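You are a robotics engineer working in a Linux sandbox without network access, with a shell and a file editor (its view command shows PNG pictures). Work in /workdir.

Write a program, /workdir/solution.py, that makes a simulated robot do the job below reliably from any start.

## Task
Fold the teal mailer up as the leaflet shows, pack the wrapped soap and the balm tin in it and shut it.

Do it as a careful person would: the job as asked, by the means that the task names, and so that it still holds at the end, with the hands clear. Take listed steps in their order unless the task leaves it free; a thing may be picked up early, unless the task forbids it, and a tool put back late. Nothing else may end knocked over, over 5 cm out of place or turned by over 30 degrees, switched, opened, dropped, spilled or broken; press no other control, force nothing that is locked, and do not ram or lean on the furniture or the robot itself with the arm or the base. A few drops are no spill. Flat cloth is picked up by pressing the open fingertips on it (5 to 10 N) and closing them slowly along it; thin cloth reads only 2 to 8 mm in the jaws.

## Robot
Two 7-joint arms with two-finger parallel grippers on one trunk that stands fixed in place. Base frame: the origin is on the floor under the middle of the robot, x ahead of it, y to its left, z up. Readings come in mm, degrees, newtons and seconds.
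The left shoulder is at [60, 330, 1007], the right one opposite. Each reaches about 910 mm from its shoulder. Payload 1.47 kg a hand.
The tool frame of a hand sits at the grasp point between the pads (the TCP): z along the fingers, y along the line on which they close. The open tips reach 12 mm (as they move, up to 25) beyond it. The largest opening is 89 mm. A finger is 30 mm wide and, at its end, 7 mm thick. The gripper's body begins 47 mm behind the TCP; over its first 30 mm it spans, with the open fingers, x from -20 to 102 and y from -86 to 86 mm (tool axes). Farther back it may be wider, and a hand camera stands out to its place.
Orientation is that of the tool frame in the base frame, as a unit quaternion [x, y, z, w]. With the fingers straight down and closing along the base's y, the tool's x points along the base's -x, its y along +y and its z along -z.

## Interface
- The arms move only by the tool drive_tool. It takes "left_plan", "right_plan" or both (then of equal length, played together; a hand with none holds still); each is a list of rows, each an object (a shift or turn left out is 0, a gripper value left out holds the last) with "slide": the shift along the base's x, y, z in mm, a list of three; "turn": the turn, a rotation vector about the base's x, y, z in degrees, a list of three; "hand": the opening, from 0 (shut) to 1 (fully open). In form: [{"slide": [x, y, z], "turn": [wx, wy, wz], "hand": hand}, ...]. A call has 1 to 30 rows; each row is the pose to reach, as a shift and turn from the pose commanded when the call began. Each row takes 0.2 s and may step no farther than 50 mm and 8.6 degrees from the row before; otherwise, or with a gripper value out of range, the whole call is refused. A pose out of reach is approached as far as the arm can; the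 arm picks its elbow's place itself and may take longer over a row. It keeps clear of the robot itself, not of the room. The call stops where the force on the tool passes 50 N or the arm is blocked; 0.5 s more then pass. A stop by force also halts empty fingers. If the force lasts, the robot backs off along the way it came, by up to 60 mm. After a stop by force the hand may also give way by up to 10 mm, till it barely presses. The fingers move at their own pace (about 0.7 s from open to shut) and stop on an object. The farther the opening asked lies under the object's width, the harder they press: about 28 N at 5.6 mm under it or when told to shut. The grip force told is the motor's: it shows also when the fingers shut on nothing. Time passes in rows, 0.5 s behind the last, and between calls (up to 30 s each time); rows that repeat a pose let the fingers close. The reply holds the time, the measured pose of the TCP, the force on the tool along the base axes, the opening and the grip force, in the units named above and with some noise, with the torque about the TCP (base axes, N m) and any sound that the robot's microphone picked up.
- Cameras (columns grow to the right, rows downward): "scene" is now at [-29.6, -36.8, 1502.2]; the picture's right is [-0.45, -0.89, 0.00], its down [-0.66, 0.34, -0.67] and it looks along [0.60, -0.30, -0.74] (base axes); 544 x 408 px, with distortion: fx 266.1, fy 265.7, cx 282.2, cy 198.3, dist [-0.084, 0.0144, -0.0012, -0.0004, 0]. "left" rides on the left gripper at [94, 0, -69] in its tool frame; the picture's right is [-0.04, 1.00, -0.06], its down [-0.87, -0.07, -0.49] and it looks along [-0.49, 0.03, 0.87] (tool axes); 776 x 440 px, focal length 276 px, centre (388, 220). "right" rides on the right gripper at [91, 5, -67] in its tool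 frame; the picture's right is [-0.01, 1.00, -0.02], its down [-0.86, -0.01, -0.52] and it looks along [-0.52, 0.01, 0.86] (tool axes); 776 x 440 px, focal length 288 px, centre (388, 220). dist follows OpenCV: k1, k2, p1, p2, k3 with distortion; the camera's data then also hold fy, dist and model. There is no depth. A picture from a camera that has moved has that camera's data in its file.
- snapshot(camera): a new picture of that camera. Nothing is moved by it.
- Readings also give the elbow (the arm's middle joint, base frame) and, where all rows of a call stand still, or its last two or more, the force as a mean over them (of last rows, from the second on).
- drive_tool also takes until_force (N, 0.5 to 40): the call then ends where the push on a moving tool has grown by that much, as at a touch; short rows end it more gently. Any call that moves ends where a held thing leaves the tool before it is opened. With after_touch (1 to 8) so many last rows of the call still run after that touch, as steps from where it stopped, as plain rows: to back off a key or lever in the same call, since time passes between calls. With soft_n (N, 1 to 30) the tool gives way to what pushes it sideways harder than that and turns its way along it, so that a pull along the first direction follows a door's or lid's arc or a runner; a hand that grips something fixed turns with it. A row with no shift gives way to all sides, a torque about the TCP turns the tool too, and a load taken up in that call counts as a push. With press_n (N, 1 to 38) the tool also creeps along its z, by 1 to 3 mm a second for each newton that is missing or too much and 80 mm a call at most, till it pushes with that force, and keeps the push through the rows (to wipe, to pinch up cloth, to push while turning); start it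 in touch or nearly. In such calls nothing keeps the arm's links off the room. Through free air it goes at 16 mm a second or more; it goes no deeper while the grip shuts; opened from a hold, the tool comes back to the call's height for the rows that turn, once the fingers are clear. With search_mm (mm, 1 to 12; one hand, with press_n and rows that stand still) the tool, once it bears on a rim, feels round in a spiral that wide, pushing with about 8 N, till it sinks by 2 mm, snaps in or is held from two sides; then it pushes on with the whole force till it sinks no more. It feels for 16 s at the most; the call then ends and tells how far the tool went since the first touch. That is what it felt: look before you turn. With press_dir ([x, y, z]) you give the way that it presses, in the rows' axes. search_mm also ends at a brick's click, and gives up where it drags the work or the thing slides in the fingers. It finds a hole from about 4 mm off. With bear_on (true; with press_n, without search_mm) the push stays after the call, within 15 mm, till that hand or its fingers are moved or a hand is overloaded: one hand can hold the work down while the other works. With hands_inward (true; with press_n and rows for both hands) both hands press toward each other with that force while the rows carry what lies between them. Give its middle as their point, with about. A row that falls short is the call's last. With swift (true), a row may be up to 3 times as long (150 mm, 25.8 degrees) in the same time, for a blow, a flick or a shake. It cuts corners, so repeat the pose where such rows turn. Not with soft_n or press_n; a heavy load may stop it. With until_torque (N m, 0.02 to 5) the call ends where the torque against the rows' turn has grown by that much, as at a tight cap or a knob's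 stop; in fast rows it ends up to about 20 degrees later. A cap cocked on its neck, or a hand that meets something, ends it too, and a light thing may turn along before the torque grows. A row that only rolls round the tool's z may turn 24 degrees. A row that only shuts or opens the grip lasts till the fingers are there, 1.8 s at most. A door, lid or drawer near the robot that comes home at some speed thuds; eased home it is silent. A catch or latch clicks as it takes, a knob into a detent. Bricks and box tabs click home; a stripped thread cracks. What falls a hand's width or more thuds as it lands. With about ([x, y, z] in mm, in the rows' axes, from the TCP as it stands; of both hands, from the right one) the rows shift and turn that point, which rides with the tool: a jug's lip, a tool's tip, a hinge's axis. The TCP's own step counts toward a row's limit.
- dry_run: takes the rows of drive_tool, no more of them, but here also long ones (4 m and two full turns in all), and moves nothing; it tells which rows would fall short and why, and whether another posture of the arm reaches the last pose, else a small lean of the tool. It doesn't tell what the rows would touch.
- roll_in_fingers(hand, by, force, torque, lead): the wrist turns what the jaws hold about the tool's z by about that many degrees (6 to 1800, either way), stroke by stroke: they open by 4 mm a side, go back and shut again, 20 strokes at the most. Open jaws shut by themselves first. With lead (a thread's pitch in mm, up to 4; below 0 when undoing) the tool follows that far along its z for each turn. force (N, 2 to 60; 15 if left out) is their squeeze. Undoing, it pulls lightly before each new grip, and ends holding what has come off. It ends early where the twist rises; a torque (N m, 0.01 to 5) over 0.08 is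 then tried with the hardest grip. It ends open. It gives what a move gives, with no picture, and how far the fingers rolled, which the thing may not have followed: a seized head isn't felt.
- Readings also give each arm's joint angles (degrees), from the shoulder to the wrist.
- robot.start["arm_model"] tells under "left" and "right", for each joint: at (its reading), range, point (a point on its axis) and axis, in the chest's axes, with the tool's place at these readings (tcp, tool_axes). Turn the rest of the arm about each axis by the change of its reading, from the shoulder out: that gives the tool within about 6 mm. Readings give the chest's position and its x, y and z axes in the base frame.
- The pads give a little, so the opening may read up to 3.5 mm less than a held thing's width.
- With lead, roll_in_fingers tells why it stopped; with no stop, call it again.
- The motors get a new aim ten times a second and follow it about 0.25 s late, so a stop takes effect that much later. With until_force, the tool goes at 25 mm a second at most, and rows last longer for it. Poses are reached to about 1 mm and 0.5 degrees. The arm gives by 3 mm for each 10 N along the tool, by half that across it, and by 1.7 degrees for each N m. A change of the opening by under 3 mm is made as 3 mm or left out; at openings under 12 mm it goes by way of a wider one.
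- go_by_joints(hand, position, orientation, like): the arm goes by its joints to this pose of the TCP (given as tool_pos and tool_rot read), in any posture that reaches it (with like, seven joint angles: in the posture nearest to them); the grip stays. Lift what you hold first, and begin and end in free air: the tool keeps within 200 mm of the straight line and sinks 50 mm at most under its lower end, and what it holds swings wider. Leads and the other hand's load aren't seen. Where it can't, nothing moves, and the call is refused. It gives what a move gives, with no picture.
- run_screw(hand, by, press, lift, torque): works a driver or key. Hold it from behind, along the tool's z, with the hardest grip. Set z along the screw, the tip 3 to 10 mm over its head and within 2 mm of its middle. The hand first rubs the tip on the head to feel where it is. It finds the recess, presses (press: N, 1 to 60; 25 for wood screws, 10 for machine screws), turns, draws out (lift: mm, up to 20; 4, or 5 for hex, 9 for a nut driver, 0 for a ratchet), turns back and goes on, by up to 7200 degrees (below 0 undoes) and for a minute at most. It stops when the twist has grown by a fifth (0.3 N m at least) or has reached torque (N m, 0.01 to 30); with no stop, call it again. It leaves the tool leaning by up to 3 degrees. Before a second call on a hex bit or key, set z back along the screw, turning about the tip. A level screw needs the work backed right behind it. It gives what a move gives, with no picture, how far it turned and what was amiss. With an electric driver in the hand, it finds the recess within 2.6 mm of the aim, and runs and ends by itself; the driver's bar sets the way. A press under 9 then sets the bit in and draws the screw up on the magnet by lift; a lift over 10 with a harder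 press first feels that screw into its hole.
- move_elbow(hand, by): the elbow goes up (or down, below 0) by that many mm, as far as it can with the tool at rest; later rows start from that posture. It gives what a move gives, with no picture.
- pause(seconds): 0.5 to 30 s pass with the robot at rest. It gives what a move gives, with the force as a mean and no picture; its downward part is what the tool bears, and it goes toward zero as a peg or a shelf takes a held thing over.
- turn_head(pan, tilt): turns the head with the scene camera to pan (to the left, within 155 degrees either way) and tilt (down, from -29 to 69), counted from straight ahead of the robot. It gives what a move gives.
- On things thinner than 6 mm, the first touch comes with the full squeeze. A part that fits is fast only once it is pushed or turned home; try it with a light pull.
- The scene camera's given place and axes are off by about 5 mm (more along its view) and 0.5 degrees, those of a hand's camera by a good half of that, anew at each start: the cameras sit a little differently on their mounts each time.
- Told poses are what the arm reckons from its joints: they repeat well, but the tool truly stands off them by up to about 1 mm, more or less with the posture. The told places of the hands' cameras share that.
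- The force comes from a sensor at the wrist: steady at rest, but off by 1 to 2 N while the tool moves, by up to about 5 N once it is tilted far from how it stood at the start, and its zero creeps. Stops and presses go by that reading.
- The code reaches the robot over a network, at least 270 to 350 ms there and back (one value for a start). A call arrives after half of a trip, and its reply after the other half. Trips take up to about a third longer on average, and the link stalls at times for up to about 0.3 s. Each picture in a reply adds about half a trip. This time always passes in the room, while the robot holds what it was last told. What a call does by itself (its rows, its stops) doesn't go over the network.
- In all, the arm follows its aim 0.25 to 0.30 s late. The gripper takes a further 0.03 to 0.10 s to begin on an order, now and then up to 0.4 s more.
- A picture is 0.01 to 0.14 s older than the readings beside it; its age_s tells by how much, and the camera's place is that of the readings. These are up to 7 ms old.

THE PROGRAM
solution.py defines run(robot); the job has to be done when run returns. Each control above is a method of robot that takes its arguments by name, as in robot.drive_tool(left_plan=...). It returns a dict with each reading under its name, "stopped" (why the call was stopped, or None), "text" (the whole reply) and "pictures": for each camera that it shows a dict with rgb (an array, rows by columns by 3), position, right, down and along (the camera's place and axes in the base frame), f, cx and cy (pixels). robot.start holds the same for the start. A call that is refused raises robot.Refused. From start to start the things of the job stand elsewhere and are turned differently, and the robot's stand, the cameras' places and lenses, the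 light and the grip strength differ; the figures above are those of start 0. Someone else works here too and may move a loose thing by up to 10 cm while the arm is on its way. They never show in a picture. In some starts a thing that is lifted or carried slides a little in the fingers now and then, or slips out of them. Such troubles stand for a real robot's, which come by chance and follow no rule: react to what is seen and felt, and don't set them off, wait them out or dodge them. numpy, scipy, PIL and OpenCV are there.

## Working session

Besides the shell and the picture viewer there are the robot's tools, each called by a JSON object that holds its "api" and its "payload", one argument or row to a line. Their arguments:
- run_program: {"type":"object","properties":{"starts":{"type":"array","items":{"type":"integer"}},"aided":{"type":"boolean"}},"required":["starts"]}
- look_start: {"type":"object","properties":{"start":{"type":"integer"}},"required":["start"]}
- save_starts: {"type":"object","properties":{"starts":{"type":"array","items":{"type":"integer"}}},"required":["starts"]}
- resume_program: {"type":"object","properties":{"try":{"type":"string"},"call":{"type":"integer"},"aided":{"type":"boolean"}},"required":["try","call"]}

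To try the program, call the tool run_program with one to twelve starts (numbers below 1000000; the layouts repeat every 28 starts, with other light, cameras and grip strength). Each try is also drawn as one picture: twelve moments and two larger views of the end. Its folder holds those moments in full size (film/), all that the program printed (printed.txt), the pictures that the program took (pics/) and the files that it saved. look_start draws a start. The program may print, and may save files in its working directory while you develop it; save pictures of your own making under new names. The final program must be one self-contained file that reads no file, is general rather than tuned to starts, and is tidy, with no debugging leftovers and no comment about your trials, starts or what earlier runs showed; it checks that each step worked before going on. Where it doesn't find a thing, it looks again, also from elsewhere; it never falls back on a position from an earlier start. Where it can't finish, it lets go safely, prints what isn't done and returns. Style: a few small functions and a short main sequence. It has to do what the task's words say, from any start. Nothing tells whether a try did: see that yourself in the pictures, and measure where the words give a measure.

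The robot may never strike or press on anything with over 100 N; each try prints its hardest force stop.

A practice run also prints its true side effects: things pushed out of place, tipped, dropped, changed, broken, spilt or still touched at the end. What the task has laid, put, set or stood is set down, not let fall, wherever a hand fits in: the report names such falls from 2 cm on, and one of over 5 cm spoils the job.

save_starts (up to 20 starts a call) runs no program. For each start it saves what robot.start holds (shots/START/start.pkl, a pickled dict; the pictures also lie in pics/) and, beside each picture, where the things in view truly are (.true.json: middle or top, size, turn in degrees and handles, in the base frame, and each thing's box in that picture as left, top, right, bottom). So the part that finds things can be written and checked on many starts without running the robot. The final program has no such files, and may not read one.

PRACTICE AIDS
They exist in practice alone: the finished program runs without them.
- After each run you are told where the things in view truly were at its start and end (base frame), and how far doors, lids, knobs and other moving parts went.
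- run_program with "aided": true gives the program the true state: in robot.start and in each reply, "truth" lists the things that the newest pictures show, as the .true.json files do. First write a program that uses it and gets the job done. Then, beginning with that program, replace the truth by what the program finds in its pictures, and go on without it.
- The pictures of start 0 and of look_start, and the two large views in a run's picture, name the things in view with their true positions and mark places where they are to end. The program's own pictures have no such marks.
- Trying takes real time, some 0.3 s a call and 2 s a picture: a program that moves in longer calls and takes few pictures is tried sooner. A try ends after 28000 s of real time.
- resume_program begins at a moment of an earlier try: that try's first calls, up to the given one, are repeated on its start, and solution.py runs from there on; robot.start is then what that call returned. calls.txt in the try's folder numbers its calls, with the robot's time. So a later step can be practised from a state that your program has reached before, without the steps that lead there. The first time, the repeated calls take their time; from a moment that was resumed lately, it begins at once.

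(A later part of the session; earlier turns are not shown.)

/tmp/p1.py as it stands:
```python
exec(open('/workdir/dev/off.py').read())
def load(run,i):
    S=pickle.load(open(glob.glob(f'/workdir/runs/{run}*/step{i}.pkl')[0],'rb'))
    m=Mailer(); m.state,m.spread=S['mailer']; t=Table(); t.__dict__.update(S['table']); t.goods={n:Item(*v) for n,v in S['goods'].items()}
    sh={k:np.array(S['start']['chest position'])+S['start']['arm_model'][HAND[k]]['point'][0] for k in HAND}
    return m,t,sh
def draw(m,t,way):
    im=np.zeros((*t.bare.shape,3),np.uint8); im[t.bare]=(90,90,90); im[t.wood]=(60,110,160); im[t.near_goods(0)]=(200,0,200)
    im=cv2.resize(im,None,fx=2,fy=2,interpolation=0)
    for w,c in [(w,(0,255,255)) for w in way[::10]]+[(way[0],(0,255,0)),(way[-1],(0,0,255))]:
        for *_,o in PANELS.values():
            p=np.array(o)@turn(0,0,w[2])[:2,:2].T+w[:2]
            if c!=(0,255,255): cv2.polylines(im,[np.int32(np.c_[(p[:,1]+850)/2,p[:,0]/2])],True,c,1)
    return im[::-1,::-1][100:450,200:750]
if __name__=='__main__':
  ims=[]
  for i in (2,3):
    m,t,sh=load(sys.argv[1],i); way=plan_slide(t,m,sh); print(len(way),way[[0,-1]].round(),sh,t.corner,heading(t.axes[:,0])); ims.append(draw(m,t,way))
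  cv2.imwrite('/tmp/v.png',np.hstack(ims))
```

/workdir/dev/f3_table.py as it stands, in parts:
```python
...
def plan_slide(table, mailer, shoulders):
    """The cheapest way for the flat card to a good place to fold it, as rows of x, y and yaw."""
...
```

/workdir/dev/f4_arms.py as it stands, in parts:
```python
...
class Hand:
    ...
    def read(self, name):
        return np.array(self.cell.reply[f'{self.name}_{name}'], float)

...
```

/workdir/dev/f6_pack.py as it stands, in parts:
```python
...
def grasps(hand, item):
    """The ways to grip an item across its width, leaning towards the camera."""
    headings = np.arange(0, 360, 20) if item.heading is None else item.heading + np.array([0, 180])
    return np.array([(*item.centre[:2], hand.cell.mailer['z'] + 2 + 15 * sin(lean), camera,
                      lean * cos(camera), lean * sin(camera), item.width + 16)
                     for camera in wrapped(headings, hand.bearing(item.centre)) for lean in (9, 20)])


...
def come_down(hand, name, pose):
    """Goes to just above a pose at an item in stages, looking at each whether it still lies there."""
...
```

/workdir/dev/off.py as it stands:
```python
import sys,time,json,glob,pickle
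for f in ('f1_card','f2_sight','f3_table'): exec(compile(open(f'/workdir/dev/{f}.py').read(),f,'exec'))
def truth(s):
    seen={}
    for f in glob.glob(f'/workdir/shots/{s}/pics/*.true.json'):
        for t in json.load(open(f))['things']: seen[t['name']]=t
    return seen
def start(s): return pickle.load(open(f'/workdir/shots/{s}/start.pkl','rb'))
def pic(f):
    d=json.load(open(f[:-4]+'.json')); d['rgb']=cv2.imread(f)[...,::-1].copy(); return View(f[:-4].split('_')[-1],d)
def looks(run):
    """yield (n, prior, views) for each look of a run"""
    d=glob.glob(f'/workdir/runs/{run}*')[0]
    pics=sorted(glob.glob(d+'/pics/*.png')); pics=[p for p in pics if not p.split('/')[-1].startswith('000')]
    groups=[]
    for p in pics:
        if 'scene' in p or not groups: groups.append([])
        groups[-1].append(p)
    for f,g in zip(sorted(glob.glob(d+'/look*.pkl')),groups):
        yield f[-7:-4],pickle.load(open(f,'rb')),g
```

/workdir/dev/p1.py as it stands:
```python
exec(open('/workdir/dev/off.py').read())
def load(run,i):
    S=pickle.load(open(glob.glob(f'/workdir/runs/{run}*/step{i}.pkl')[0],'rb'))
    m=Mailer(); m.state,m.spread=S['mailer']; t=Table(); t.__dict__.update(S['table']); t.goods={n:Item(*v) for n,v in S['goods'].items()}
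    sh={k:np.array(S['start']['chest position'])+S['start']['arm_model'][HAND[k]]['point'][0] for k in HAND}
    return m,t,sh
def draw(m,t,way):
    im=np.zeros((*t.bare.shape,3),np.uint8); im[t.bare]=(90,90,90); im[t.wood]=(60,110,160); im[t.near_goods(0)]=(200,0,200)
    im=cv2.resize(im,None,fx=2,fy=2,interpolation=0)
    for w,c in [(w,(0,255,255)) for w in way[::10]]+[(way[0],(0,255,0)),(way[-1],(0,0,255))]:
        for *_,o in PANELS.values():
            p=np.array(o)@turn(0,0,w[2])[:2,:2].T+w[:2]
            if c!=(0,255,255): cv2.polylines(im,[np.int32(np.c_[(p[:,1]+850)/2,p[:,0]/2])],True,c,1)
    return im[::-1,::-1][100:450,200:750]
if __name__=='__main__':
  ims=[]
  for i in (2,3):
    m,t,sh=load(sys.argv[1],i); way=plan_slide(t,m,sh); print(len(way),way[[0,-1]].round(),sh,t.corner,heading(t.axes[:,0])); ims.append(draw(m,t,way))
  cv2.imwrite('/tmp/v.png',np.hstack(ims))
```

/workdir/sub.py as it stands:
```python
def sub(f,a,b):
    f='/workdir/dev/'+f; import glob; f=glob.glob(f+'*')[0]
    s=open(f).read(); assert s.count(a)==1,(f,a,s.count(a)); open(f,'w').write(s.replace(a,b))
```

{"api": "run_program", "payload": {
  "starts": [6,21,1,5,7,8,9,27],
  "aided": true
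}}

```text
start 6: the program ran to its end; ended at 1053 s after 467 calls; force stops 0; side effects: none; picture: runs/084_start6/film.png
truly, at the start (base frame, mm): teal mailer middle [417.0, -156.0, 736.0], turned -122.0 degrees; wrapped soap middle [411.0, -508.0, 744.0], turned -30.0 degrees; teal mailer inside top [421.0, -158.0, 738.0], turned -122.0 degrees; balm tin middle [586.0, -508.0, 744.0], turned 9.0 degrees; teal mailer right inner wall middle [319.0, -316.0, 736.0], turned to 0.0 degrees (shut 90.0, open 0.0); teal mailer right wall top middle [336.0, -288.0, 736.0], turned to 0.0 degrees (shut 90.0, open 0.0); teal mailer right back ear middle [429.0, -298.0, 736.0], turned to 0.0 degrees (shut 90.0, open 0.0); teal mailer right outer wall middle [353.0, -260.0, 736.0], turned to -0.0 degrees (shut 90.0, open 0.0); teal mailer left front ear middle [405.0, -13.0, 736.0], turned to -0.0 degrees (shut 90.0, open 0.0); teal mailer right lid wing middle [509.0, -334.0, 736.0], turned to 0.0 degrees (shut 90.0, open 0.0); teal mailer front wall middle [344.0, -111.0, 736.0], turned to 0.0 degrees (shut 90.0, open 0.0); teal mailer left outer wall middle [482.0, -51.0, 736.0], turned to -0.0 degrees (shut 90.0, open 0.0); teal mailer left wall top middle [499.0, -23.0, 736.0], turned to 0.0 degrees (shut 90.0, open 0.0); scrap tin middle [362.0, 104.0, 749.0], turned -105.0 degrees; teal mailer left inner wall middle [516.0, 5.0, 736.0], turned to 0.0 degrees (shut 90.0, open 0.0); teal mailer right front ear middle [285.0, -209.0, 736.0], turned to -0.0 degrees (shut 90.0, open 0.0)
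truly, at the end (base frame, mm): teal mailer right wall top middle [534.0, -225.0, 796.0], turned to 88.2 degrees (shut 90.0, open 0.0); teal mailer left wall top middle [569.0, -48.0, 795.0], turned to 92.3 degrees (shut 90.0, open 0.0); teal mailer right outer wall middle [533.0, -228.0, 766.0], turned to 89.5 degrees (shut 90.0, open 0.0); teal mailer right lid wing middle [536.0, -217.0, 771.0], turned to 89.0 degrees (shut 90.0, open 0.0); teal mailer left outer wall middle [569.0, -44.0, 766.0], turned to 89.5 degrees (shut 90.0, open 0.0); teal mailer left lid wing middle [568.0, -55.0, 772.0], turned to 89.0 degrees (shut 90.0, open 0.0); teal mailer lid middle [552.0, -136.0, 793.0], turned to 91.5 degrees (shut 90.0, open 0.0); teal mailer front wall middle [495.0, -125.0, 766.0], turned to 89.4 degrees (shut 90.0, open 0.0); teal mailer back wall middle [606.0, -147.0, 766.0], turned to 90.9 degrees (shut 90.0, open 0.0); scrap tin middle [362.0, 104.0, 749.0], turned -105.0 degrees; knurled top nut middle [431.0, 294.0, 872.0], turned -85.0 degrees; chrome handle middle [399.0, 292.0, 855.0], turned -85.0 degrees; chrome dome middle [431.0, 294.0, 828.0], turned -85.0 degrees; leaflet middle [828.0, -70.0, 868.0], turned -86.0 degrees
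truly, parts that move: teal mailer right inner wall turns from 90 (shut) to 0 (open) degrees: 0 at the start, 0 to 108.3 on the way, 91.1 at the end; teal mailer right wall top turns from 90 (shut) to 0 (open) degrees: 0 at the start, 0 to 99 on the way, 88.2 at the end; teal mailer right back ear turns from 90 (shut) to 0 (open) degrees: 0 at the start, -5.2 to 128.2 on the way, 89.5 at the end; teal mailer right outer wall turns from 90 (shut) to 0 (open) degrees: -0 at the start, -0 to 93.7 on the way, 89.5 at the end; teal mailer left front ear turns from 90 (shut) to 0 (open) degrees: -0 at the start, -7.8 to 136.7 on the way, 89.5 at the end; teal mailer right lid wing turns from 90 (shut) to 0 (open) degrees: 0 at the start, -1.9 to 130.1 on the way, 89 at the end; teal mailer front wall turns from 90 (shut) to 0 (open) degrees: 0 at the start, 0 to 138.6 on the way, 89.4 at the end; teal mailer left outer wall turns from 90 (shut) to 0 (open) degrees: -0 at the start, -0.2 to 94.3 on the way, 89.5 at the end
  !#23 slide_stroke/rise:671 stopped in row 3 (left hand): the held thing left the tool; the commanded pose is now the measured one
  !#94 raise_back/swing:1011 stopped in row 17 (right hand): the held thing left the tool; the commanded pose is now the measured one
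  !#451 checked/tuck_in:1479 stopped in row 30 (right hand): the held thing left the tool; the commanded pose is now the measured one
END ALL #467 bw=91 fw=89 lbe=90 lfe=90 liw=87 llw=89 low=90 lwt=92 l=92 rbe=90 rfe=90 riw=91 rlw=89 row=90 rwt=88 tf=88 D[1,-1,-1] -0

start 21: the program ran to its end; ended at 1103 s after 497 calls; force stops 0; side effects: none; picture: runs/084_start21/film.png
truly, at the start (base frame, mm): teal mailer middle [562.0, 138.0, 735.0], turned -34.0 degrees; wrapped soap middle [809.0, -56.0, 743.0], turned 170.0 degrees; teal mailer inside top [564.0, 141.0, 737.0], turned -34.0 degrees; balm tin middle [606.0, -74.0, 742.0], turned -16.0 degrees; teal mailer left wall top middle [433.0, 225.0, 735.0], turned to 0.0 degrees (shut 90.0, open 0.0); teal mailer left inner wall middle [406.0, 244.0, 735.0], turned to 0.0 degrees (shut 90.0, open 0.0); teal mailer left outer wall middle [460.0, 207.0, 735.0], turned to -0.0 degrees (shut 90.0, open 0.0); teal mailer left front ear middle [420.0, 132.0, 735.0], turned to -0.0 degrees (shut 90.0, open 0.0); teal mailer left back ear middle [515.0, 273.0, 735.0], turned to 0.0 degrees (shut 90.0, open 0.0); teal mailer front wall middle [514.0, 67.0, 735.0], turned to 0.0 degrees (shut 90.0, open 0.0); teal mailer back wall middle [611.0, 209.0, 735.0], turned to -0.0 degrees (shut 90.0, open 0.0); teal mailer left lid wing middle [573.0, 338.0, 735.0], turned to 0.0 degrees (shut 90.0, open 0.0); teal mailer right front ear middle [610.0, 3.0, 735.0], turned to -0.0 degrees (shut 90.0, open 0.0); scrap tin middle [407.0, 440.0, 748.0], turned -82.0 degrees; teal mailer lid middle [658.0, 279.0, 735.0], turned to -0.0 degrees (shut 90.0, open 0.0); teal mailer right outer wall middle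 [664.0, 69.0, 735.0], turned to -0.0 degrees (shut 90.0, open 0.0)
truly, at the end (base frame, mm): teal mailer left wall top middle [594.0, 225.0, 794.0], turned to 89.4 degrees (shut 90.0, open 0.0); teal mailer right wall top middle [621.0, 46.0, 794.0], turned to 87.5 degrees (shut 90.0, open 0.0); teal mailer left outer wall middle [593.0, 228.0, 765.0], turned to 89.5 degrees (shut 90.0, open 0.0); teal mailer left lid wing middle [596.0, 217.0, 770.0], turned to 89.0 degrees (shut 90.0, open 0.0); teal mailer right outer wall middle [621.0, 43.0, 765.0], turned to 89.5 degrees (shut 90.0, open 0.0); teal mailer right lid wing middle [620.0, 54.0, 770.0], turned to 89.0 degrees (shut 90.0, open 0.0); teal mailer lid middle [608.0, 136.0, 792.0], turned to 91.5 degrees (shut 90.0, open 0.0); teal mailer front wall middle [551.0, 127.0, 765.0], turned to 89.4 degrees (shut 90.0, open 0.0); teal mailer back wall middle [663.0, 144.0, 765.0], turned to 90.9 degrees (shut 90.0, open 0.0); scrap tin middle [407.0, 440.0, 748.0], turned -82.0 degrees; knurled top nut middle [307.0, 606.0, 870.0], turned -57.0 degrees; leaflet middle [937.0, 356.0, 866.0], turned -55.0 degrees; chrome handle middle [280.0, 588.0, 854.0], turned -57.0 degrees; chrome dome middle [307.0, 606.0, 827.0], turned -57.0 degrees
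truly, parts that move: teal mailer left wall top turns from 90 (shut) to 0 (open) degrees: 0 at the start, 0 to 99.5 on the way, 89.4 at the end; teal mailer left inner wall turns from 90 (shut) to 0 (open) degrees: 0 at the start, 0 to 107.6 on the way, 90 at the end; teal mailer left outer wall turns from 90 (shut) to 0 (open) degrees: -0 at the start, -0 to 94.4 on the way, 89.5 at the end; teal mailer left front ear turns from 90 (shut) to 0 (open) degrees: -0 at the start, -7.3 to 135.4 on the way, 89.5 at the end; teal mailer left back ear turns from 90 (shut) to 0 (open) degrees: 0 at the start, -5.1 to 132.8 on the way, 89.5 at the end; teal mailer front wall turns from 90 (shut) to 0 (open) degrees: 0 at the start, 0 to 138.3 on the way, 89.4 at the end; teal mailer back wall turns from 90 (shut) to 0 (open) degrees: -0 at the start, -0 to 92 on the way, 90.9 at the end; teal mailer left lid wing turns from 90 (shut) to 0 (open) degrees: 0 at the start, -1.8 to 128.6 on the way, 89 at the end
  !#23 slide_stroke/rise:671 stopped in row 3 (left hand): the held thing left the tool; the commanded pose is now the measured one
  !#481 checked/tuck_in:1479 stopped in row 30 (left hand): the held thing left the tool; the commanded pose is now the measured one
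END ALL #497 bw=91 fw=89 lbe=90 lfe=90 liw=90 llw=89 low=90 lwt=89 l=92 rbe=90 rfe=90 riw=92 rlw=89 row=90 rwt=88 tf=88 D[-1,0,-1] -0

start 1: the program ran to its end; ended at 1124 s after 493 calls; force stops 0; side effects: none; picture: runs/084_start1/film.png
truly, at the start (base frame, mm): teal mailer middle [590.0, -203.0, 746.0], turned -38.0 degrees; wrapped soap middle [683.0, -433.0, 755.0], turned -142.0 degrees; teal mailer inside top [592.0, -199.0, 748.0], turned -38.0 degrees; balm tin middle [419.0, -312.0, 753.0], turned -85.0 degrees; teal mailer left inner wall middle [442.0, -86.0, 746.0], turned to 0.0 degrees (shut 90.0, open 0.0); teal mailer left wall top middle [468.0, -106.0, 746.0], turned to 0.0 degrees (shut 90.0, open 0.0); teal mailer front wall middle [537.0, -270.0, 746.0], turned to 0.0 degrees (shut 90.0, open 0.0); teal mailer left outer wall middle [493.0, -126.0, 746.0], turned to -0.0 degrees (shut 90.0, open 0.0); teal mailer left front ear middle [447.0, -198.0, 746.0], turned to -0.0 degrees (shut 90.0, open 0.0); scrap tin middle [408.0, 132.0, 759.0], turned -77.0 degrees; teal mailer left back ear middle [552.0, -65.0, 746.0], turned to 0.0 degrees (shut 90.0, open 0.0); teal mailer right front ear middle [628.0, -340.0, 746.0], turned to -0.0 degrees (shut 90.0, open 0.0); teal mailer left lid wing middle [615.0, -4.0, 746.0], turned to 0.0 degrees (shut 90.0, open 0.0); knurled top nut middle [476.0, 339.0, 881.0], turned -84.0 degrees; teal mailer back wall middle [643.0, -135.0, 746.0], turned to -0.0 degrees (shut 90.0, open 0.0); chrome handle middle [444.0, 335.0, 865.0], turned -84.0 degrees
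truly, at the end (base frame, mm): teal mailer right wall top middle [520.0, -160.0, 805.0], turned to 89.7 degrees (shut 90.0, open 0.0); teal mailer left wall top middle [534.0, 20.0, 805.0], turned to 88.3 degrees (shut 90.0, open 0.0); teal mailer right outer wall middle [520.0, -163.0, 776.0], turned to 89.5 degrees (shut 90.0, open 0.0); teal mailer left outer wall middle [534.0, 23.0, 776.0], turned to 89.5 degrees (shut 90.0, open 0.0); teal mailer right lid wing middle [521.0, -152.0, 781.0], turned to 89.0 degrees (shut 90.0, open 0.0); teal mailer left lid wing middle [534.0, 12.0, 781.0], turned to 89.0 degrees (shut 90.0, open 0.0); teal mailer right inner wall middle [520.0, -156.0, 776.0], turned to 89.6 degrees (shut 90.0, open 0.0); teal mailer left inner wall middle [533.0, 16.0, 776.0], turned to 91.0 degrees (shut 90.0, open 0.0); scrap tin middle [397.0, 163.0, 759.0], turned -59.0 degrees; teal mailer lid middle [527.0, -70.0, 803.0], turned to 91.5 degrees (shut 90.0, open 0.0); knurled top nut middle [476.0, 339.0, 881.0], turned -84.0 degrees; teal mailer front wall middle [470.0, -66.0, 775.0], turned to 89.4 degrees (shut 90.0, open 0.0); teal mailer tuck flap middle [473.0, -66.0, 775.0], turned to 88.1 degrees (shut 90.0, open 0.0); chrome handle middle [444.0, 335.0, 865.0], turned -84.0 degrees; chrome dome middle [476.0, 339.0, 838.0], turned -84.0 degrees; teal mailer back wall middle [583.0, -74.0, 776.0], turned to 90.9 degrees (shut 90.0, open 0.0)
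truly, parts that move: teal mailer left inner wall turns from 90 (shut) to 0 (open) degrees: 0 at the start, 0 to 108.2 on the way, 91 at the end; teal mailer left wall top turns from 90 (shut) to 0 (open) degrees: 0 at the start, -0.3 to 99.1 on the way, 88.3 at the end; teal mailer front wall turns from 90 (shut) to 0 (open) degrees: 0 at the start, 0 to 137.7 on the way, 89.4 at the end; teal mailer left outer wall turns from 90 (shut) to 0 (open) degrees: -0 at the start, -0 to 94.6 on the way, 89.5 at the end; teal mailer left front ear turns from 90 (shut) to 0 (open) degrees: -0 at the start, -6 to 136.4 on the way, 89.5 at the end; teal mailer left back ear turns from 90 (shut) to 0 (open) degrees: 0 at the start, -4 to 134.5 on the way, 89.6 at the end; teal mailer right front ear turns from 90 (shut) to 0 (open) degrees: -0 at the start, -6 to 133.4 on the way, 89.5 at the end; teal mailer left lid wing turns from 90 (shut) to 0 (open) degrees: 0 at the start, 0 to 130.3 on the way, 89 at the end
  !#23 slide_stroke/rise:671 stopped in row 3 (left hand): the held thing left the tool; the commanded pose is now the measured one
  !#51 slide_stroke/rise:671 stopped in row 3 (left hand): the held thing left the tool; the commanded pose is now the measured one
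END ALL #493 bw=91 fw=89 lbe=90 lfe=90 liw=91 llw=89 low=90 lwt=88 l=92 rbe=90 rfe=90 riw=90 rlw=89 row=90 rwt=90 tf=88 D[0,0,1] 0

start 5: the program ran to its end; ended at 1282 s after 573 calls; force stops 0; side effects: none; picture: runs/084_start5/film.png
truly, at the start (base frame, mm): teal mailer middle [528.0, -193.0, 745.0], turned -53.0 degrees; wrapped soap middle [465.0, -381.0, 753.0], turned 8.0 degrees; teal mailer inside top [531.0, -191.0, 747.0], turned -53.0 degrees; balm tin middle [525.0, -454.0, 753.0], turned -59.0 degrees; teal mailer left outer wall middle [455.0, -94.0, 745.0], turned to -0.0 degrees (shut 90.0, open 0.0); teal mailer left wall top middle [435.0, -68.0, 745.0], turned to 0.0 degrees (shut 90.0, open 0.0); teal mailer left inner wall middle [416.0, -42.0, 745.0], turned to 0.0 degrees (shut 90.0, open 0.0); teal mailer left back ear middle [527.0, -51.0, 745.0], turned to 0.0 degrees (shut 90.0, open 0.0); teal mailer left front ear middle [391.0, -152.0, 745.0], turned to -0.0 degrees (shut 90.0, open 0.0); teal mailer back wall middle [597.0, -142.0, 745.0], turned to -0.0 degrees (shut 90.0, open 0.0); teal mailer front wall middle [459.0, -244.0, 745.0], turned to 0.0 degrees (shut 90.0, open 0.0); teal mailer left lid wing middle [604.0, -8.0, 745.0], turned to 0.0 degrees (shut 90.0, open 0.0); teal mailer lid middle [665.0, -92.0, 745.0], turned to -0.0 degrees (shut 90.0, open 0.0); scrap tin middle [436.0, 167.0, 757.0], turned -114.0 degrees; teal mailer right outer wall middle [601.0, -292.0, 745.0], turned to -0.0 degrees (shut 90.0, open 0.0); teal mailer right back ear middle [664.0, -235.0, 745.0], turned to 0.0 degrees (shut 90.0, open 0.0)
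truly, at the end (base frame, mm): teal mailer right wall top middle [531.0, -198.0, 804.0], turned to 87.7 degrees (shut 90.0, open 0.0); teal mailer left wall top middle [550.0, -19.0, 804.0], turned to 89.7 degrees (shut 90.0, open 0.0); teal mailer right outer wall middle [531.0, -202.0, 775.0], turned to 89.5 degrees (shut 90.0, open 0.0); teal mailer right lid wing middle [533.0, -191.0, 780.0], turned to 89.0 degrees (shut 90.0, open 0.0); teal mailer right inner wall middle [531.0, -195.0, 776.0], turned to 91.6 degrees (shut 90.0, open 0.0); teal mailer left outer wall middle [551.0, -16.0, 775.0], turned to 89.5 degrees (shut 90.0, open 0.0); teal mailer left lid wing middle [550.0, -27.0, 780.0], turned to 89.0 degrees (shut 90.0, open 0.0); teal mailer lid middle [541.0, -109.0, 802.0], turned to 91.5 degrees (shut 90.0, open 0.0); scrap tin middle [435.0, 188.0, 757.0], turned -105.0 degrees; teal mailer front wall middle [484.0, -103.0, 775.0], turned to 89.5 degrees (shut 90.0, open 0.0); teal mailer back wall middle [596.0, -115.0, 775.0], turned to 90.9 degrees (shut 90.0, open 0.0); knurled top nut middle [435.0, 394.0, 880.0], turned -82.0 degrees; chrome handle middle [403.0, 390.0, 864.0], turned -82.0 degrees; chrome dome middle [435.0, 394.0, 837.0], turned -82.0 degrees; leaflet middle [907.0, -134.0, 876.0], turned -85.0 degrees
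truly, parts that move: teal mailer left outer wall turns from 90 (shut) to 0 (open) degrees: -0 at the start, -0.1 to 93.8 on the way, 89.5 at the end; teal mailer left wall top turns from 90 (shut) to 0 (open) degrees: 0 at the start, -0.3 to 99.4 on the way, 89.7 at the end; teal mailer left inner wall turns from 90 (shut) to 0 (open) degrees: 0 at the start, 0 to 108.5 on the way, 89.6 at the end; teal mailer left back ear turns from 90 (shut) to 0 (open) degrees: 0 at the start, -5.5 to 133.7 on the way, 89.5 at the end; teal mailer left front ear turns from 90 (shut) to 0 (open) degrees: -0 at the start, -6.6 to 136 on the way, 89.5 at the end; teal mailer back wall turns from 90 (shut) to 0 (open) degrees: -0 at the start, -0 to 91.7 on the way, 90.9 at the end; teal mailer front wall turns from 90 (shut) to 0 (open) degrees: 0 at the start, 0 to 138 on the way, 89.5 at the end; teal mailer left lid wing turns from 90 (shut) to 0 (open) degrees: 0 at the start, 0 to 131 on the way, 89 at the end
  !#23 slide_stroke/rise:671 stopped in row 3 (right hand): the held thing left the tool; the commanded pose is now the measured one
  !#164 raise_back/swing:1011 stopped in row 17 (right hand): the held thing left the tool; the commanded pose is now the measured one
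  !#418 park/swing:686 heard: thud | stopped (right hand): the held thing left the tool; the commanded pose is now the measured one
13 pack: stopped (right hand): the held thing left the tool; the commanded pose is now the measured one
the right hand has no grip on the balm tin
END ALL #573 bw=91 fw=90 lbe=90 lfe=90 liw=90 llw=89 low=90 lwt=90 l=92 rbe=90 rfe=90 riw=92 rlw=89 row=90 rwt=88 tf=88 D[1,0,1] -1

start 7: the program ran to its end; ended at 810 s after 340 calls; force stops 0; side effects: none; picture: runs/084_start7/film.png
truly, at the start (base frame, mm): teal mailer middle [400.0, -107.0, 732.0], turned -91.0 degrees; wrapped soap middle [539.0, -270.0, 740.0], turned 1.0 degrees; teal mailer inside top [404.0, -107.0, 733.0], turned -91.0 degrees; balm tin middle [492.0, -392.0, 740.0], turned 86.0 degrees; teal mailer left back ear middle [488.0, 6.0, 732.0], turned to 0.0 degrees (shut 90.0, open 0.0); teal mailer left outer wall middle [403.0, 16.0, 732.0], turned to -0.0 degrees (shut 90.0, open 0.0); teal mailer left wall top middle [404.0, 49.0, 732.0], turned to 0.0 degrees (shut 90.0, open 0.0); teal mailer left inner wall middle [405.0, 82.0, 732.0], turned to 0.0 degrees (shut 90.0, open 0.0); teal mailer left lid wing middle [574.0, -7.0, 732.0], turned to 0.0 degrees (shut 90.0, open 0.0); teal mailer back wall middle [486.0, -109.0, 732.0], turned to -0.0 degrees (shut 90.0, open 0.0); teal mailer right inner wall middle [396.0, -295.0, 732.0], turned to 0.0 degrees (shut 90.0, open 0.0); teal mailer left front ear middle [318.0, 10.0, 732.0], turned to -0.0 degrees (shut 90.0, open 0.0); teal mailer right wall top middle [397.0, -262.0, 732.0], turned to 0.0 degrees (shut 90.0, open 0.0); teal mailer lid middle [571.0, -111.0, 732.0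], turned to -0.0 degrees (shut 90.0, open 0.0); teal mailer right outer wall middle [397.0, -230.0, 732.0], turned to -0.0 degrees (shut 90.0, open 0.0); teal mailer front wall middle [314.0, -105.0, 732.0], turned to 0.0 degrees (shut 90.0, open 0.0)
truly, at the end (base frame, mm): teal mailer middle [499.0, -68.0, 732.0], turned -97.0 degrees; wrapped soap middle [539.0, -270.0, 740.0], turned 1.0 degrees; teal mailer inside top [503.0, -69.0, 733.0], turned -97.0 degrees; balm tin middle [492.0, -392.0, 740.0], turned 86.0 degrees; teal mailer left lid wing middle [571.0, 27.0, 846.0], turned to 0.0 degrees (shut 90.0, open 0.0); teal mailer right lid wing middle [545.0, -178.0, 846.0], turned to 1.3 degrees (shut 90.0, open 0.0); teal mailer right wall top middle [488.0, -158.0, 791.0], turned to 89.5 degrees (shut 90.0, open 0.0); teal mailer left wall top middle [510.0, 21.0, 791.0], turned to 92.6 degrees (shut 90.0, open 0.0); teal mailer right outer wall middle [488.0, -161.0, 761.0], turned to 89.5 degrees (shut 90.0, open 0.0); teal mailer left outer wall middle [511.0, 25.0, 761.0], turned to 89.5 degrees (shut 90.0, open 0.0); teal mailer left front ear middle [479.0, 25.0, 760.0], turned to 89.5 degrees (shut 90.0, open 0.0); teal mailer right inner wall middle [488.0, -154.0, 762.0], turned to 89.8 degrees (shut 90.0, open 0.0); teal mailer left inner wall middle [510.0, 18.0, 761.0], turned to 86.7 degrees (shut 90.0, open 0.0); teal mailer left back ear middle [542.0, 17.0, 760.0], turned to 89.5 degrees (shut 90.0, open 0.0); teal mailer right back ear middle [520.0, -162.0, 760.0], turned to 89.5 degrees (shut 90.0, open 0.0); teal mailer tuck flap middle [561.0, -76.0, 926.0], turned to 0.0 degrees (shut 90.0, open 0.0)
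truly, parts that move: teal mailer left back ear turns from 90 (shut) to 0 (open) degrees: 0 at the start, -5.2 to 133.3 on the way, 89.5 at the end; teal mailer left outer wall turns from 90 (shut) to 0 (open) degrees: -0 at the start, -0 to 94.6 on the way, 89.5 at the end; teal mailer left wall top turns from 90 (shut) to 0 (open) degrees: 0 at the start, -0.3 to 99.2 on the way, 92.6 at the end; teal mailer left inner wall turns from 90 (shut) to 0 (open) degrees: 0 at the start, 0 to 108.6 on the way, 86.7 at the end; teal mailer left lid wing turns from 90 (shut) to 0 (open) degrees: 0 at the start, 0 to 0 on the way, 0 at the end; teal mailer back wall turns from 90 (shut) to 0 (open) degrees: -0 at the start, -0 to 92.2 on the way, 89.2 at the end; teal mailer right inner wall turns from 90 (shut) to 0 (open) degrees: 0 at the start, 0 to 107.8 on the way, 89.8 at the end; teal mailer left front ear turns from 90 (shut) to 0 (open) degrees: -0 at the start, -6 to 138.4 on the way, 89.5 at the end
  !#23 slide_stroke/rise:671 stopped in row 3 (left hand): the held thing left the tool; the commanded pose is now the measured one
  !#80 raise_back/swing:1011 stopped in row 17 (right hand): the held thing left the tool; the commanded pose is now the measured one
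12 pack: the wrapped soap is not where it was
12 pack: the wrapped soap is not where it was
12 pack: the wrapped soap is not where it was
END 12 #340 bw=89 fw=89 lbe=90 lfe=90 liw=87 low=90 lwt=93 rbe=90 rfe=90 riw=90 row=90 rwt=90 D[0,-1,0] 0

start 8: the program ran to its end; ended at 1077 s after 453 calls; force stops 0; side effects: none; picture: runs/084_start8/film.png
truly, at the start (base frame, mm): teal mailer middle [453.0, -254.0, 748.0], turned -112.0 degrees; wrapped soap middle [553.0, -550.0, 756.0], turned -98.0 degrees; teal mailer inside top [457.0, -255.0, 750.0], turned -112.0 degrees; balm tin middle [446.0, -587.0, 756.0], turned 76.0 degrees; teal mailer right inner wall middle [384.0, -428.0, 748.0], turned to 0.0 degrees (shut 90.0, open 0.0); teal mailer right wall top middle [396.0, -398.0, 748.0], turned to 0.0 degrees (shut 90.0, open 0.0); teal mailer right outer wall middle [408.0, -368.0, 748.0], turned to -0.0 degrees (shut 90.0, open 0.0); teal mailer right back ear middle [490.0, -392.0, 748.0], turned to 0.0 degrees (shut 90.0, open 0.0); teal mailer right front ear middle [332.0, -329.0, 748.0], turned to -0.0 degrees (shut 90.0, open 0.0); teal mailer right lid wing middle [574.0, -413.0, 748.0], turned to 0.0 degrees (shut 90.0, open 0.0); teal mailer left front ear middle [417.0, -116.0, 748.0], turned to -0.0 degrees (shut 90.0, open 0.0); scrap tin middle [391.0, 16.0, 761.0], turned -36.0 degrees; teal mailer left wall top middle [511.0, -109.0, 748.0], turned to 0.0 degrees (shut 90.0, open 0.0); teal mailer left outer wall middle [499.0, -139.0, 748.0], turned to -0.0 degrees (shut 90.0, open 0.0); teal mailer left inner wall middle [523.0, -79.0, 748.0], turned to 0.0 degrees (shut 90.0, open 0.0); teal mailer front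 wall middle [374.0, -222.0, 748.0], turned to 0.0 degrees (shut 90.0, open 0.0)
truly, at the end (base frame, mm): teal mailer right wall top middle [537.0, -247.0, 808.0], turned to 86.4 degrees (shut 90.0, open 0.0); teal mailer left wall top middle [579.0, -71.0, 807.0], turned to 90.6 degrees (shut 90.0, open 0.0); teal mailer right outer wall middle [536.0, -250.0, 778.0], turned to 89.5 degrees (shut 90.0, open 0.0); teal mailer right lid wing middle [540.0, -239.0, 783.0], turned to 89.0 degrees (shut 90.0, open 0.0); teal mailer left outer wall middle [579.0, -68.0, 778.0], turned to 89.5 degrees (shut 90.0, open 0.0); teal mailer left lid wing middle [578.0, -79.0, 784.0], turned to 89.0 degrees (shut 90.0, open 0.0); teal mailer lid middle [558.0, -159.0, 805.0], turned to 91.5 degrees (shut 90.0, open 0.0); teal mailer front wall middle [503.0, -146.0, 778.0], turned to 89.4 degrees (shut 90.0, open 0.0); teal mailer tuck flap middle [506.0, -146.0, 777.0], turned to 88.1 degrees (shut 90.0, open 0.0); scrap tin middle [391.0, 16.0, 761.0], turned -36.0 degrees; teal mailer back wall middle [612.0, -172.0, 778.0], turned to 90.9 degrees (shut 90.0, open 0.0); knurled top nut middle [421.0, 252.0, 884.0], turned -83.0 degrees; chrome handle middle [389.0, 247.0, 867.0], turned -83.0 degrees; chrome dome middle [421.0, 252.0, 840.0], turned -83.0 degrees; leaflet middle [881.0, -119.0, 880.0], turned -86.0 degrees
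truly, parts that move: teal mailer right inner wall turns from 90 (shut) to 0 (open) degrees: 0 at the start, 0 to 108.3 on the way, 92.9 at the end; teal mailer right wall top turns from 90 (shut) to 0 (open) degrees: 0 at the start, 0 to 97.9 on the way, 86.4 at the end; teal mailer right outer wall turns from 90 (shut) to 0 (open) degrees: -0 at the start, -0 to 93.8 on the way, 89.5 at the end; teal mailer right back ear turns from 90 (shut) to 0 (open) degrees: 0 at the start, -5.1 to 128.4 on the way, 89.5 at the end; teal mailer right front ear turns from 90 (shut) to 0 (open) degrees: -0 at the start, -5 to 135.1 on the way, 89.5 at the end; teal mailer right lid wing turns from 90 (shut) to 0 (open) degrees: 0 at the start, -2.6 to 130.4 on the way, 89 at the end; teal mailer left front ear turns from 90 (shut) to 0 (open) degrees: -0 at the start, -5 to 134.1 on the way, 89.6 at the end; teal mailer left wall top turns from 90 (shut) to 0 (open) degrees: 0 at the start, -0.3 to 99.3 on the way, 90.6 at the end
  !#23 slide_stroke/rise:671 stopped in row 3 (right hand): the held thing left the tool; the commanded pose is now the measured one
  !#80 raise_back/swing:1011 stopped in row 18 (right hand): the held thing left the tool; the commanded pose is now the measured one
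END ALL #453 bw=91 fw=89 lbe=90 lfe=90 liw=89 llw=89 low=90 lwt=91 l=92 rbe=90 rfe=90 riw=93 rlw=89 row=90 rwt=86 tf=88 D[1,0,-1] -0

start 9: the program ran to its end; ended at 1136 s after 495 calls; force stops 0; side effects: none; picture: runs/084_start9/film.png
truly, at the start (base frame, mm): teal mailer middle [440.0, -144.0, 736.0], turned -23.0 degrees; wrapped soap middle [599.0, -393.0, 744.0], turned -100.0 degrees; teal mailer inside top [441.0, -141.0, 738.0], turned -23.0 degrees; balm tin middle [501.0, -371.0, 744.0], turned -4.0 degrees; teal mailer left front ear middle [301.0, -177.0, 736.0], turned to -0.0 degrees (shut 90.0, open 0.0); teal mailer front wall middle [406.0, -223.0, 736.0], turned to 0.0 degrees (shut 90.0, open 0.0); teal mailer left back ear middle [367.0, -21.0, 736.0], turned to 0.0 degrees (shut 90.0, open 0.0); teal mailer back wall middle [473.0, -65.0, 736.0], turned to -0.0 degrees (shut 90.0, open 0.0); teal mailer left outer wall middle [327.0, -96.0, 736.0], turned to -0.0 degrees (shut 90.0, open 0.0); teal mailer left lid wing middle [411.0, 54.0, 736.0], turned to 0.0 degrees (shut 90.0, open 0.0); teal mailer left wall top middle [296.0, -83.0, 736.0], turned to -0.0 degrees (shut 90.0, open 0.0); teal mailer right front ear middle [512.0, -267.0, 736.0], turned to -0.0 degrees (shut 90.0, open 0.0); teal mailer lid middle [506.0, 13.0, 736.0], turned to -0.0 degrees (shut 90.0, open 0.0); teal mailer left inner wall middle [267.0, -71.0, 736.0], turned to -0.0 degrees (shut 90.0, open 0.0); teal mailer tuck flap middle [538.0, 87.0, 736.0], turned to -0.0 degrees (shut 90.0, open 0.0); scrap tin middle [381.0, 176.0, 749.0], turned -127.0 degrees
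truly, at the end (base frame, mm): teal mailer right wall top middle [523.0, -190.0, 795.0], turned to 89.2 degrees (shut 90.0, open 0.0); teal mailer left wall top middle [553.0, -12.0, 795.0], turned to 89.6 degrees (shut 90.0, open 0.0); teal mailer right outer wall middle [523.0, -193.0, 766.0], turned to 89.5 degrees (shut 90.0, open 0.0); teal mailer right lid wing middle [525.0, -182.0, 771.0], turned to 89.0 degrees (shut 90.0, open 0.0); teal mailer left outer wall middle [553.0, -9.0, 766.0], turned to 89.5 degrees (shut 90.0, open 0.0); teal mailer left lid wing middle [552.0, -20.0, 771.0], turned to 89.0 degrees (shut 90.0, open 0.0); teal mailer lid middle [538.0, -101.0, 793.0], turned to 91.5 degrees (shut 90.0, open 0.0); teal mailer front wall middle [482.0, -92.0, 765.0], turned to 89.5 degrees (shut 90.0, open 0.0); teal mailer back wall middle [593.0, -110.0, 766.0], turned to 90.9 degrees (shut 90.0, open 0.0); scrap tin middle [381.0, 181.0, 749.0], turned -125.0 degrees; knurled top nut middle [454.0, 331.0, 871.0], turned -90.0 degrees; chrome handle middle [421.0, 331.0, 855.0], turned -90.0 degrees; chrome dome middle [454.0, 331.0, 828.0], turned -90.0 degrees; leaflet middle [858.0, -147.0, 867.0], turned -89.0 degrees
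truly, parts that move: teal mailer left front ear turns from 90 (shut) to 0 (open) degrees: -0 at the start, -3.5 to 136.5 on the way, 89.5 at the end; teal mailer front wall turns from 90 (shut) to 0 (open) degrees: 0 at the start, 0 to 136.4 on the way, 89.5 at the end; teal mailer left back ear turns from 90 (shut) to 0 (open) degrees: 0 at the start, -4.6 to 134 on the way, 89.5 at the end; teal mailer back wall turns from 90 (shut) to 0 (open) degrees: -0 at the start, -0 to 91.3 on the way, 90.9 at the end; teal mailer left outer wall turns from 90 (shut) to 0 (open) degrees: -0 at the start, -0 to 94.5 on the way, 89.5 at the end; teal mailer left lid wing turns from 90 (shut) to 0 (open) degrees: 0 at the start, 0 to 129.8 on the way, 89 at the end; teal mailer left wall top turns from 90 (shut) to 0 (open) degrees: -0 at the start, -0.3 to 99 on the way, 89.6 at the end; teal mailer right front ear turns from 90 (shut) to 0 (open) degrees: -0 at the start, -3.5 to 131.8 on the way, 89.5 at the end
  !#23 slide_stroke/rise:671 stopped in row 3 (left hand): the held thing left the tool; the commanded pose is now the measured one
  !#37 slide_stroke/rise:671 stopped in row 3 (left hand): the held thing left the tool; the commanded pose is now the measured one
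  !#122 raise_back/swing:1011 stopped in row 16 (right hand): the held thing left the tool; the commanded pose is now the measured one
  !#479 checked/tuck_in:1479 stopped in row 27 (right hand): the held thing left the tool; the commanded pose is now the measured one
END ALL #495 bw=91 fw=90 lbe=90 lfe=90 liw=90 llw=89 low=90 lwt=90 l=92 rbe=90 rfe=90 riw=90 rlw=89 row=90 rwt=89 tf=88

start 27: the program ran to its end; ended at 884 s after 386 calls; force stops 0; side effects: none; picture: runs/084_start27/film.png
truly, at the start (base frame, mm): teal mailer middle [533.0, 164.0, 739.0], turned -53.0 degrees; wrapped soap middle [650.0, -151.0, 747.0], turned -42.0 degrees; teal mailer inside top [537.0, 166.0, 740.0], turned -53.0 degrees; balm tin middle [809.0, -22.0, 747.0], turned 107.0 degrees; teal mailer left wall top middle [439.0, 288.0, 739.0], turned to 0.0 degrees (shut 90.0, open 0.0); teal mailer left inner wall middle [420.0, 314.0, 739.0], turned to 0.0 degrees (shut 90.0, open 0.0); teal mailer left outer wall middle [459.0, 262.0, 739.0], turned to -0.0 degrees (shut 90.0, open 0.0); teal mailer left front ear middle [397.0, 204.0, 739.0], turned to -0.0 degrees (shut 90.0, open 0.0); teal mailer left back ear middle [532.0, 306.0, 739.0], turned to 0.0 degrees (shut 90.0, open 0.0); teal mailer front wall middle [465.0, 112.0, 739.0], turned to 0.0 degrees (shut 90.0, open 0.0); scrap tin middle [390.0, 464.0, 752.0], turned -66.0 degrees; teal mailer back wall middle [602.0, 216.0, 739.0], turned to -0.0 degrees (shut 90.0, open 0.0); teal mailer left lid wing middle [607.0, 350.0, 739.0], turned to 0.0 degrees (shut 90.0, open 0.0); teal mailer right front ear middle [535.0, 21.0, 739.0], turned to -0.0 degrees (shut 90.0, open 0.0);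 chrome dome middle [344.0, 597.0, 831.0], turned -60.0 degrees; teal mailer lid middle [669.0, 266.0, 739.0], turned to -0.0 degrees (shut 90.0, open 0.0)
truly, at the end (base frame, mm): teal mailer middle [563.0, 144.0, 739.0], turned -79.0 degrees; wrapped soap middle [563.0, 178.0, 750.0], turned 11.0 degrees; teal mailer inside top [567.0, 145.0, 740.0], turned -79.0 degrees; balm tin middle [809.0, -22.0, 747.0], turned 107.0 degrees; teal mailer left lid wing middle [601.0, 257.0, 853.0], turned to 1.3 degrees (shut 90.0, open 0.0); teal mailer right lid wing middle [640.0, 53.0, 853.0], turned to 0.0 degrees (shut 90.0, open 0.0); teal mailer left wall top middle [546.0, 233.0, 798.0], turned to 91.9 degrees (shut 90.0, open 0.0); teal mailer right wall top middle [579.0, 56.0, 798.0], turned to 90.6 degrees (shut 90.0, open 0.0); teal mailer left outer wall middle [545.0, 236.0, 768.0], turned to 89.5 degrees (shut 90.0, open 0.0); teal mailer right outer wall middle [580.0, 52.0, 768.0], turned to 89.5 degrees (shut 90.0, open 0.0); teal mailer left inner wall middle [547.0, 229.0, 768.0], turned to 87.4 degrees (shut 90.0, open 0.0); teal mailer right inner wall middle [579.0, 59.0, 769.0], turned to 88.7 degrees (shut 90.0, open 0.0); teal mailer right back ear middle [611.0, 62.0, 767.0], turned to 89.5 degrees (shut 90.0, open 0.0); teal mailer tuck flap middle [623.0, 156.0, 933.0], turned to 0.0 degrees (shut 90.0, open 0.0); teal mailer lid middle [621.0, 155.0, 853.0], turned to -1.2 degrees (shut 90.0, open 0.0); teal mailer front wall middle [507.0, 134.0, 768.0], turned to 90.5 degrees (shut 90.0, open 0.0)
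truly, parts that move: teal mailer left wall top turns from 90 (shut) to 0 (open) degrees: 0 at the start, 0 to 99.5 on the way, 91.9 at the end; teal mailer left inner wall turns from 90 (shut) to 0 (open) degrees: 0 at the start, 0 to 108.5 on the way, 87.4 at the end; teal mailer left outer wall turns from 90 (shut) to 0 (open) degrees: -0 at the start, -0 to 94.3 on the way, 89.5 at the end; teal mailer left front ear turns from 90 (shut) to 0 (open) degrees: -0 at the start, -6.6 to 137.3 on the way, 89.5 at the end; teal mailer left back ear turns from 90 (shut) to 0 (open) degrees: 0 at the start, -5.5 to 133.8 on the way, 89.5 at the end; teal mailer front wall turns from 90 (shut) to 0 (open) degrees: 0 at the start, 0 to 138 on the way, 90.5 at the end; teal mailer back wall turns from 90 (shut) to 0 (open) degrees: -0 at the start, -0 to 92.3 on the way, 89.3 at the end; teal mailer left lid wing turns from 90 (shut) to 0 (open) degrees: 0 at the start, -2.1 to 13.8 on the way, 1.3 at the end
  !#80 raise_back/swing:1011 stopped in row 14 (left hand): the held thing left the tool; the commanded pose is now the measured one
13 pack: the balm tin is not where it was
13 pack: the balm tin is not where it was
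13 pack: the balm tin is not where it was
END 13 #386 bw=89 fw=90 lbe=90 lfe=90 liw=87 low=90 lwt=92 rbe=90 rfe=90 riw=89 row=90 rwt=91 D[0,0,1] 0
```

```bash
cd /workdir; cat > /tmp/ed.py <<'E'
import sys; sys.path.insert(0,'/workdir')
from sub import sub
sub('f6', "def come_down(hand, name, pose):", "def come_down(hand, name, pose, heights):")
sub('f6', "for height in (70, 24, 22):", "for height in heights:")
sub('f6', "pose = come_down(hand, name, pose)", "pose = come_down(hand, name, pose, (70, 22))")
sub('f6', "grasps(hand, goods[name])))", "grasps(hand, goods[name])), (70, 24, 22))")
E
python3 /tmp/ed.py; for s in 1 5 9; do sed -n '/== 1 /,/== 4 /p' runs/084_start$s/log.txt | grep "look\|==" | cut -c1-70; done; cat > /tmp/p2.py <<'E'
exec(open('/tmp/p1.py').read().split("if __name__")[0])
ims=[]
for r in sys.argv[1:]:
  row=[]
  for i in (2,3):
    m,t,sh=load(r+'/../'+r,i) if 0 else load(r,i); way=plan_slide(t,m,sh); print(len(way),way[::10].round().tolist(),way[-1].round()); row.append(draw(m,t,way))
  ims.append(np.hstack(row))
cv2.imwrite('/tmp/v.png',np.vstack(ims))
E
sed -i "s#runs/{run}\*/step#runs/{run}/step#" /tmp/p1.py; cp /tmp/p1.py /tmp/p2.py dev/; python3 /tmp/p2.py 084_start1 084_start5
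```

```text
== 1 measure the table call 0
  look3 [589.6,-201.4,749.3,-38.4]  c0.01 |  D[1,-1,-5] 0
  look12 [589.4,-201.7,743.6,-38.4]  c0.02 |  D[1,-1,1] 0
== 2 lay the card ready call 15
  look26 [551.3,-115.8,743.6,-58.5]  c0.02 |  D[1,0,1] 1
  look40 [533.5,-72.4,743.6,-83.2]  c0.02 |  D[1,0,1] 0
  look54 [527.2,-81.0,743.6,-90.0]  c0.02 |  D[1,0,1] -0
  look68 [516.4,-71.2,743.6,-95.1]  c0.02 |  D[1,1,1] 0
== 3 fold the front wall call 71
  look79 [517.7,-69.8,743.6,-95.1]  c0.02 |  D[2,1,1] 0
  look99 [515.4,-72.3,743.6,-95.5]  c0.02 |  D[2,0,1] 0
== 4 raise the back wall call 102
== 1 measure the table call 0
  look3 [528.2,-193.0,744.3,-53.3]  c0.02 |  D[0,0,-1] 0
  look12 [528.2,-193.5,742.9,-53.3]  c0.02 |  D[0,0,1] 0
== 2 lay the card ready call 15
  look26 [497.3,-126.0,742.9,-70.1]  c0.01 |  D[0,0,1] 0
  look40 [503.5,-113.0,742.9,-91.0]  c0.01 |  D[-1,-1,1] -0
  look54 [503.2,-109.6,742.9,-94.5]  c0.02 |  D[-1,0,1] -1
  look68 [503.4,-106.2,742.9,-97.4]  c0.02 |  D[-1,-1,1] -1
  look82 [501.6,-105.7,742.9,-97.5]  c0.01 |  D[-1,0,1] -1
  look96 [500.5,-105.8,742.9,-97.6]  c0.01 |  D[-1,-1,1] -0
  look110 [499.1,-105.0,742.9,-97.8]  c0.01 |  D[0,0,1] -0
== 3 fold the front wall call 113
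  look121 [499.9,-103.4,742.9,-97.9]  c0.02 |  D[1,0,1] -0
  look141 [496.7,-105.2,742.9,-98.3]  c0.03 |  D[1,0,1] -1
== 4 raise the back wall call 144
== 1 measure the table call 0
  look3 [439.8,-144.7,735.0,-23.2]  c0.03 |  D[0,1,0] 0
  look12 [439.8,-144.7,734.5,-23.2]  c0.04 |  D[0,1,0] 0
== 2 lay the card ready call 15
  look26 [420.1,-113.0,734.5,-52.3]  c0.02 |  D[-1,0,0] 0
  look40 [423.9,-130.4,734.5,-69.3]  c0.01 |  D[0,0,0] 0
  look54 [451.9,-105.5,734.5,-90.7]  c0.02 |  D[0,0,0] -0
  look68 [457.3,-102.0,734.5,-97.7]  c0.02 |  D[-1,0,0] -0
== 3 fold the front wall call 71
  look79 [457.8,-100.6,734.5,-97.7]  c0.02 |  D[0,0,0] -0
  look99 [454.4,-103.0,734.6,-98.1]  c0.11 |  D[0,0,0] 0
== 4 raise the back wall call 102
36 [[589.0, -202.0, -38.0], [589.0, -122.0, -38.0], [553.0, -98.0, -62.0], [539.0, -64.0, -94.0]] [508. -61. -98.]
3 [[516.0, -71.0, -95.0]] [509. -68. -99.]
27 [[528.0, -193.0, -53.0], [514.0, -140.0, -49.0], [487.0, -116.0, -81.0]] [ 488. -107. -101.]
3 [[499.0, -105.0, -98.0]] [ 492. -102. -102.]
```

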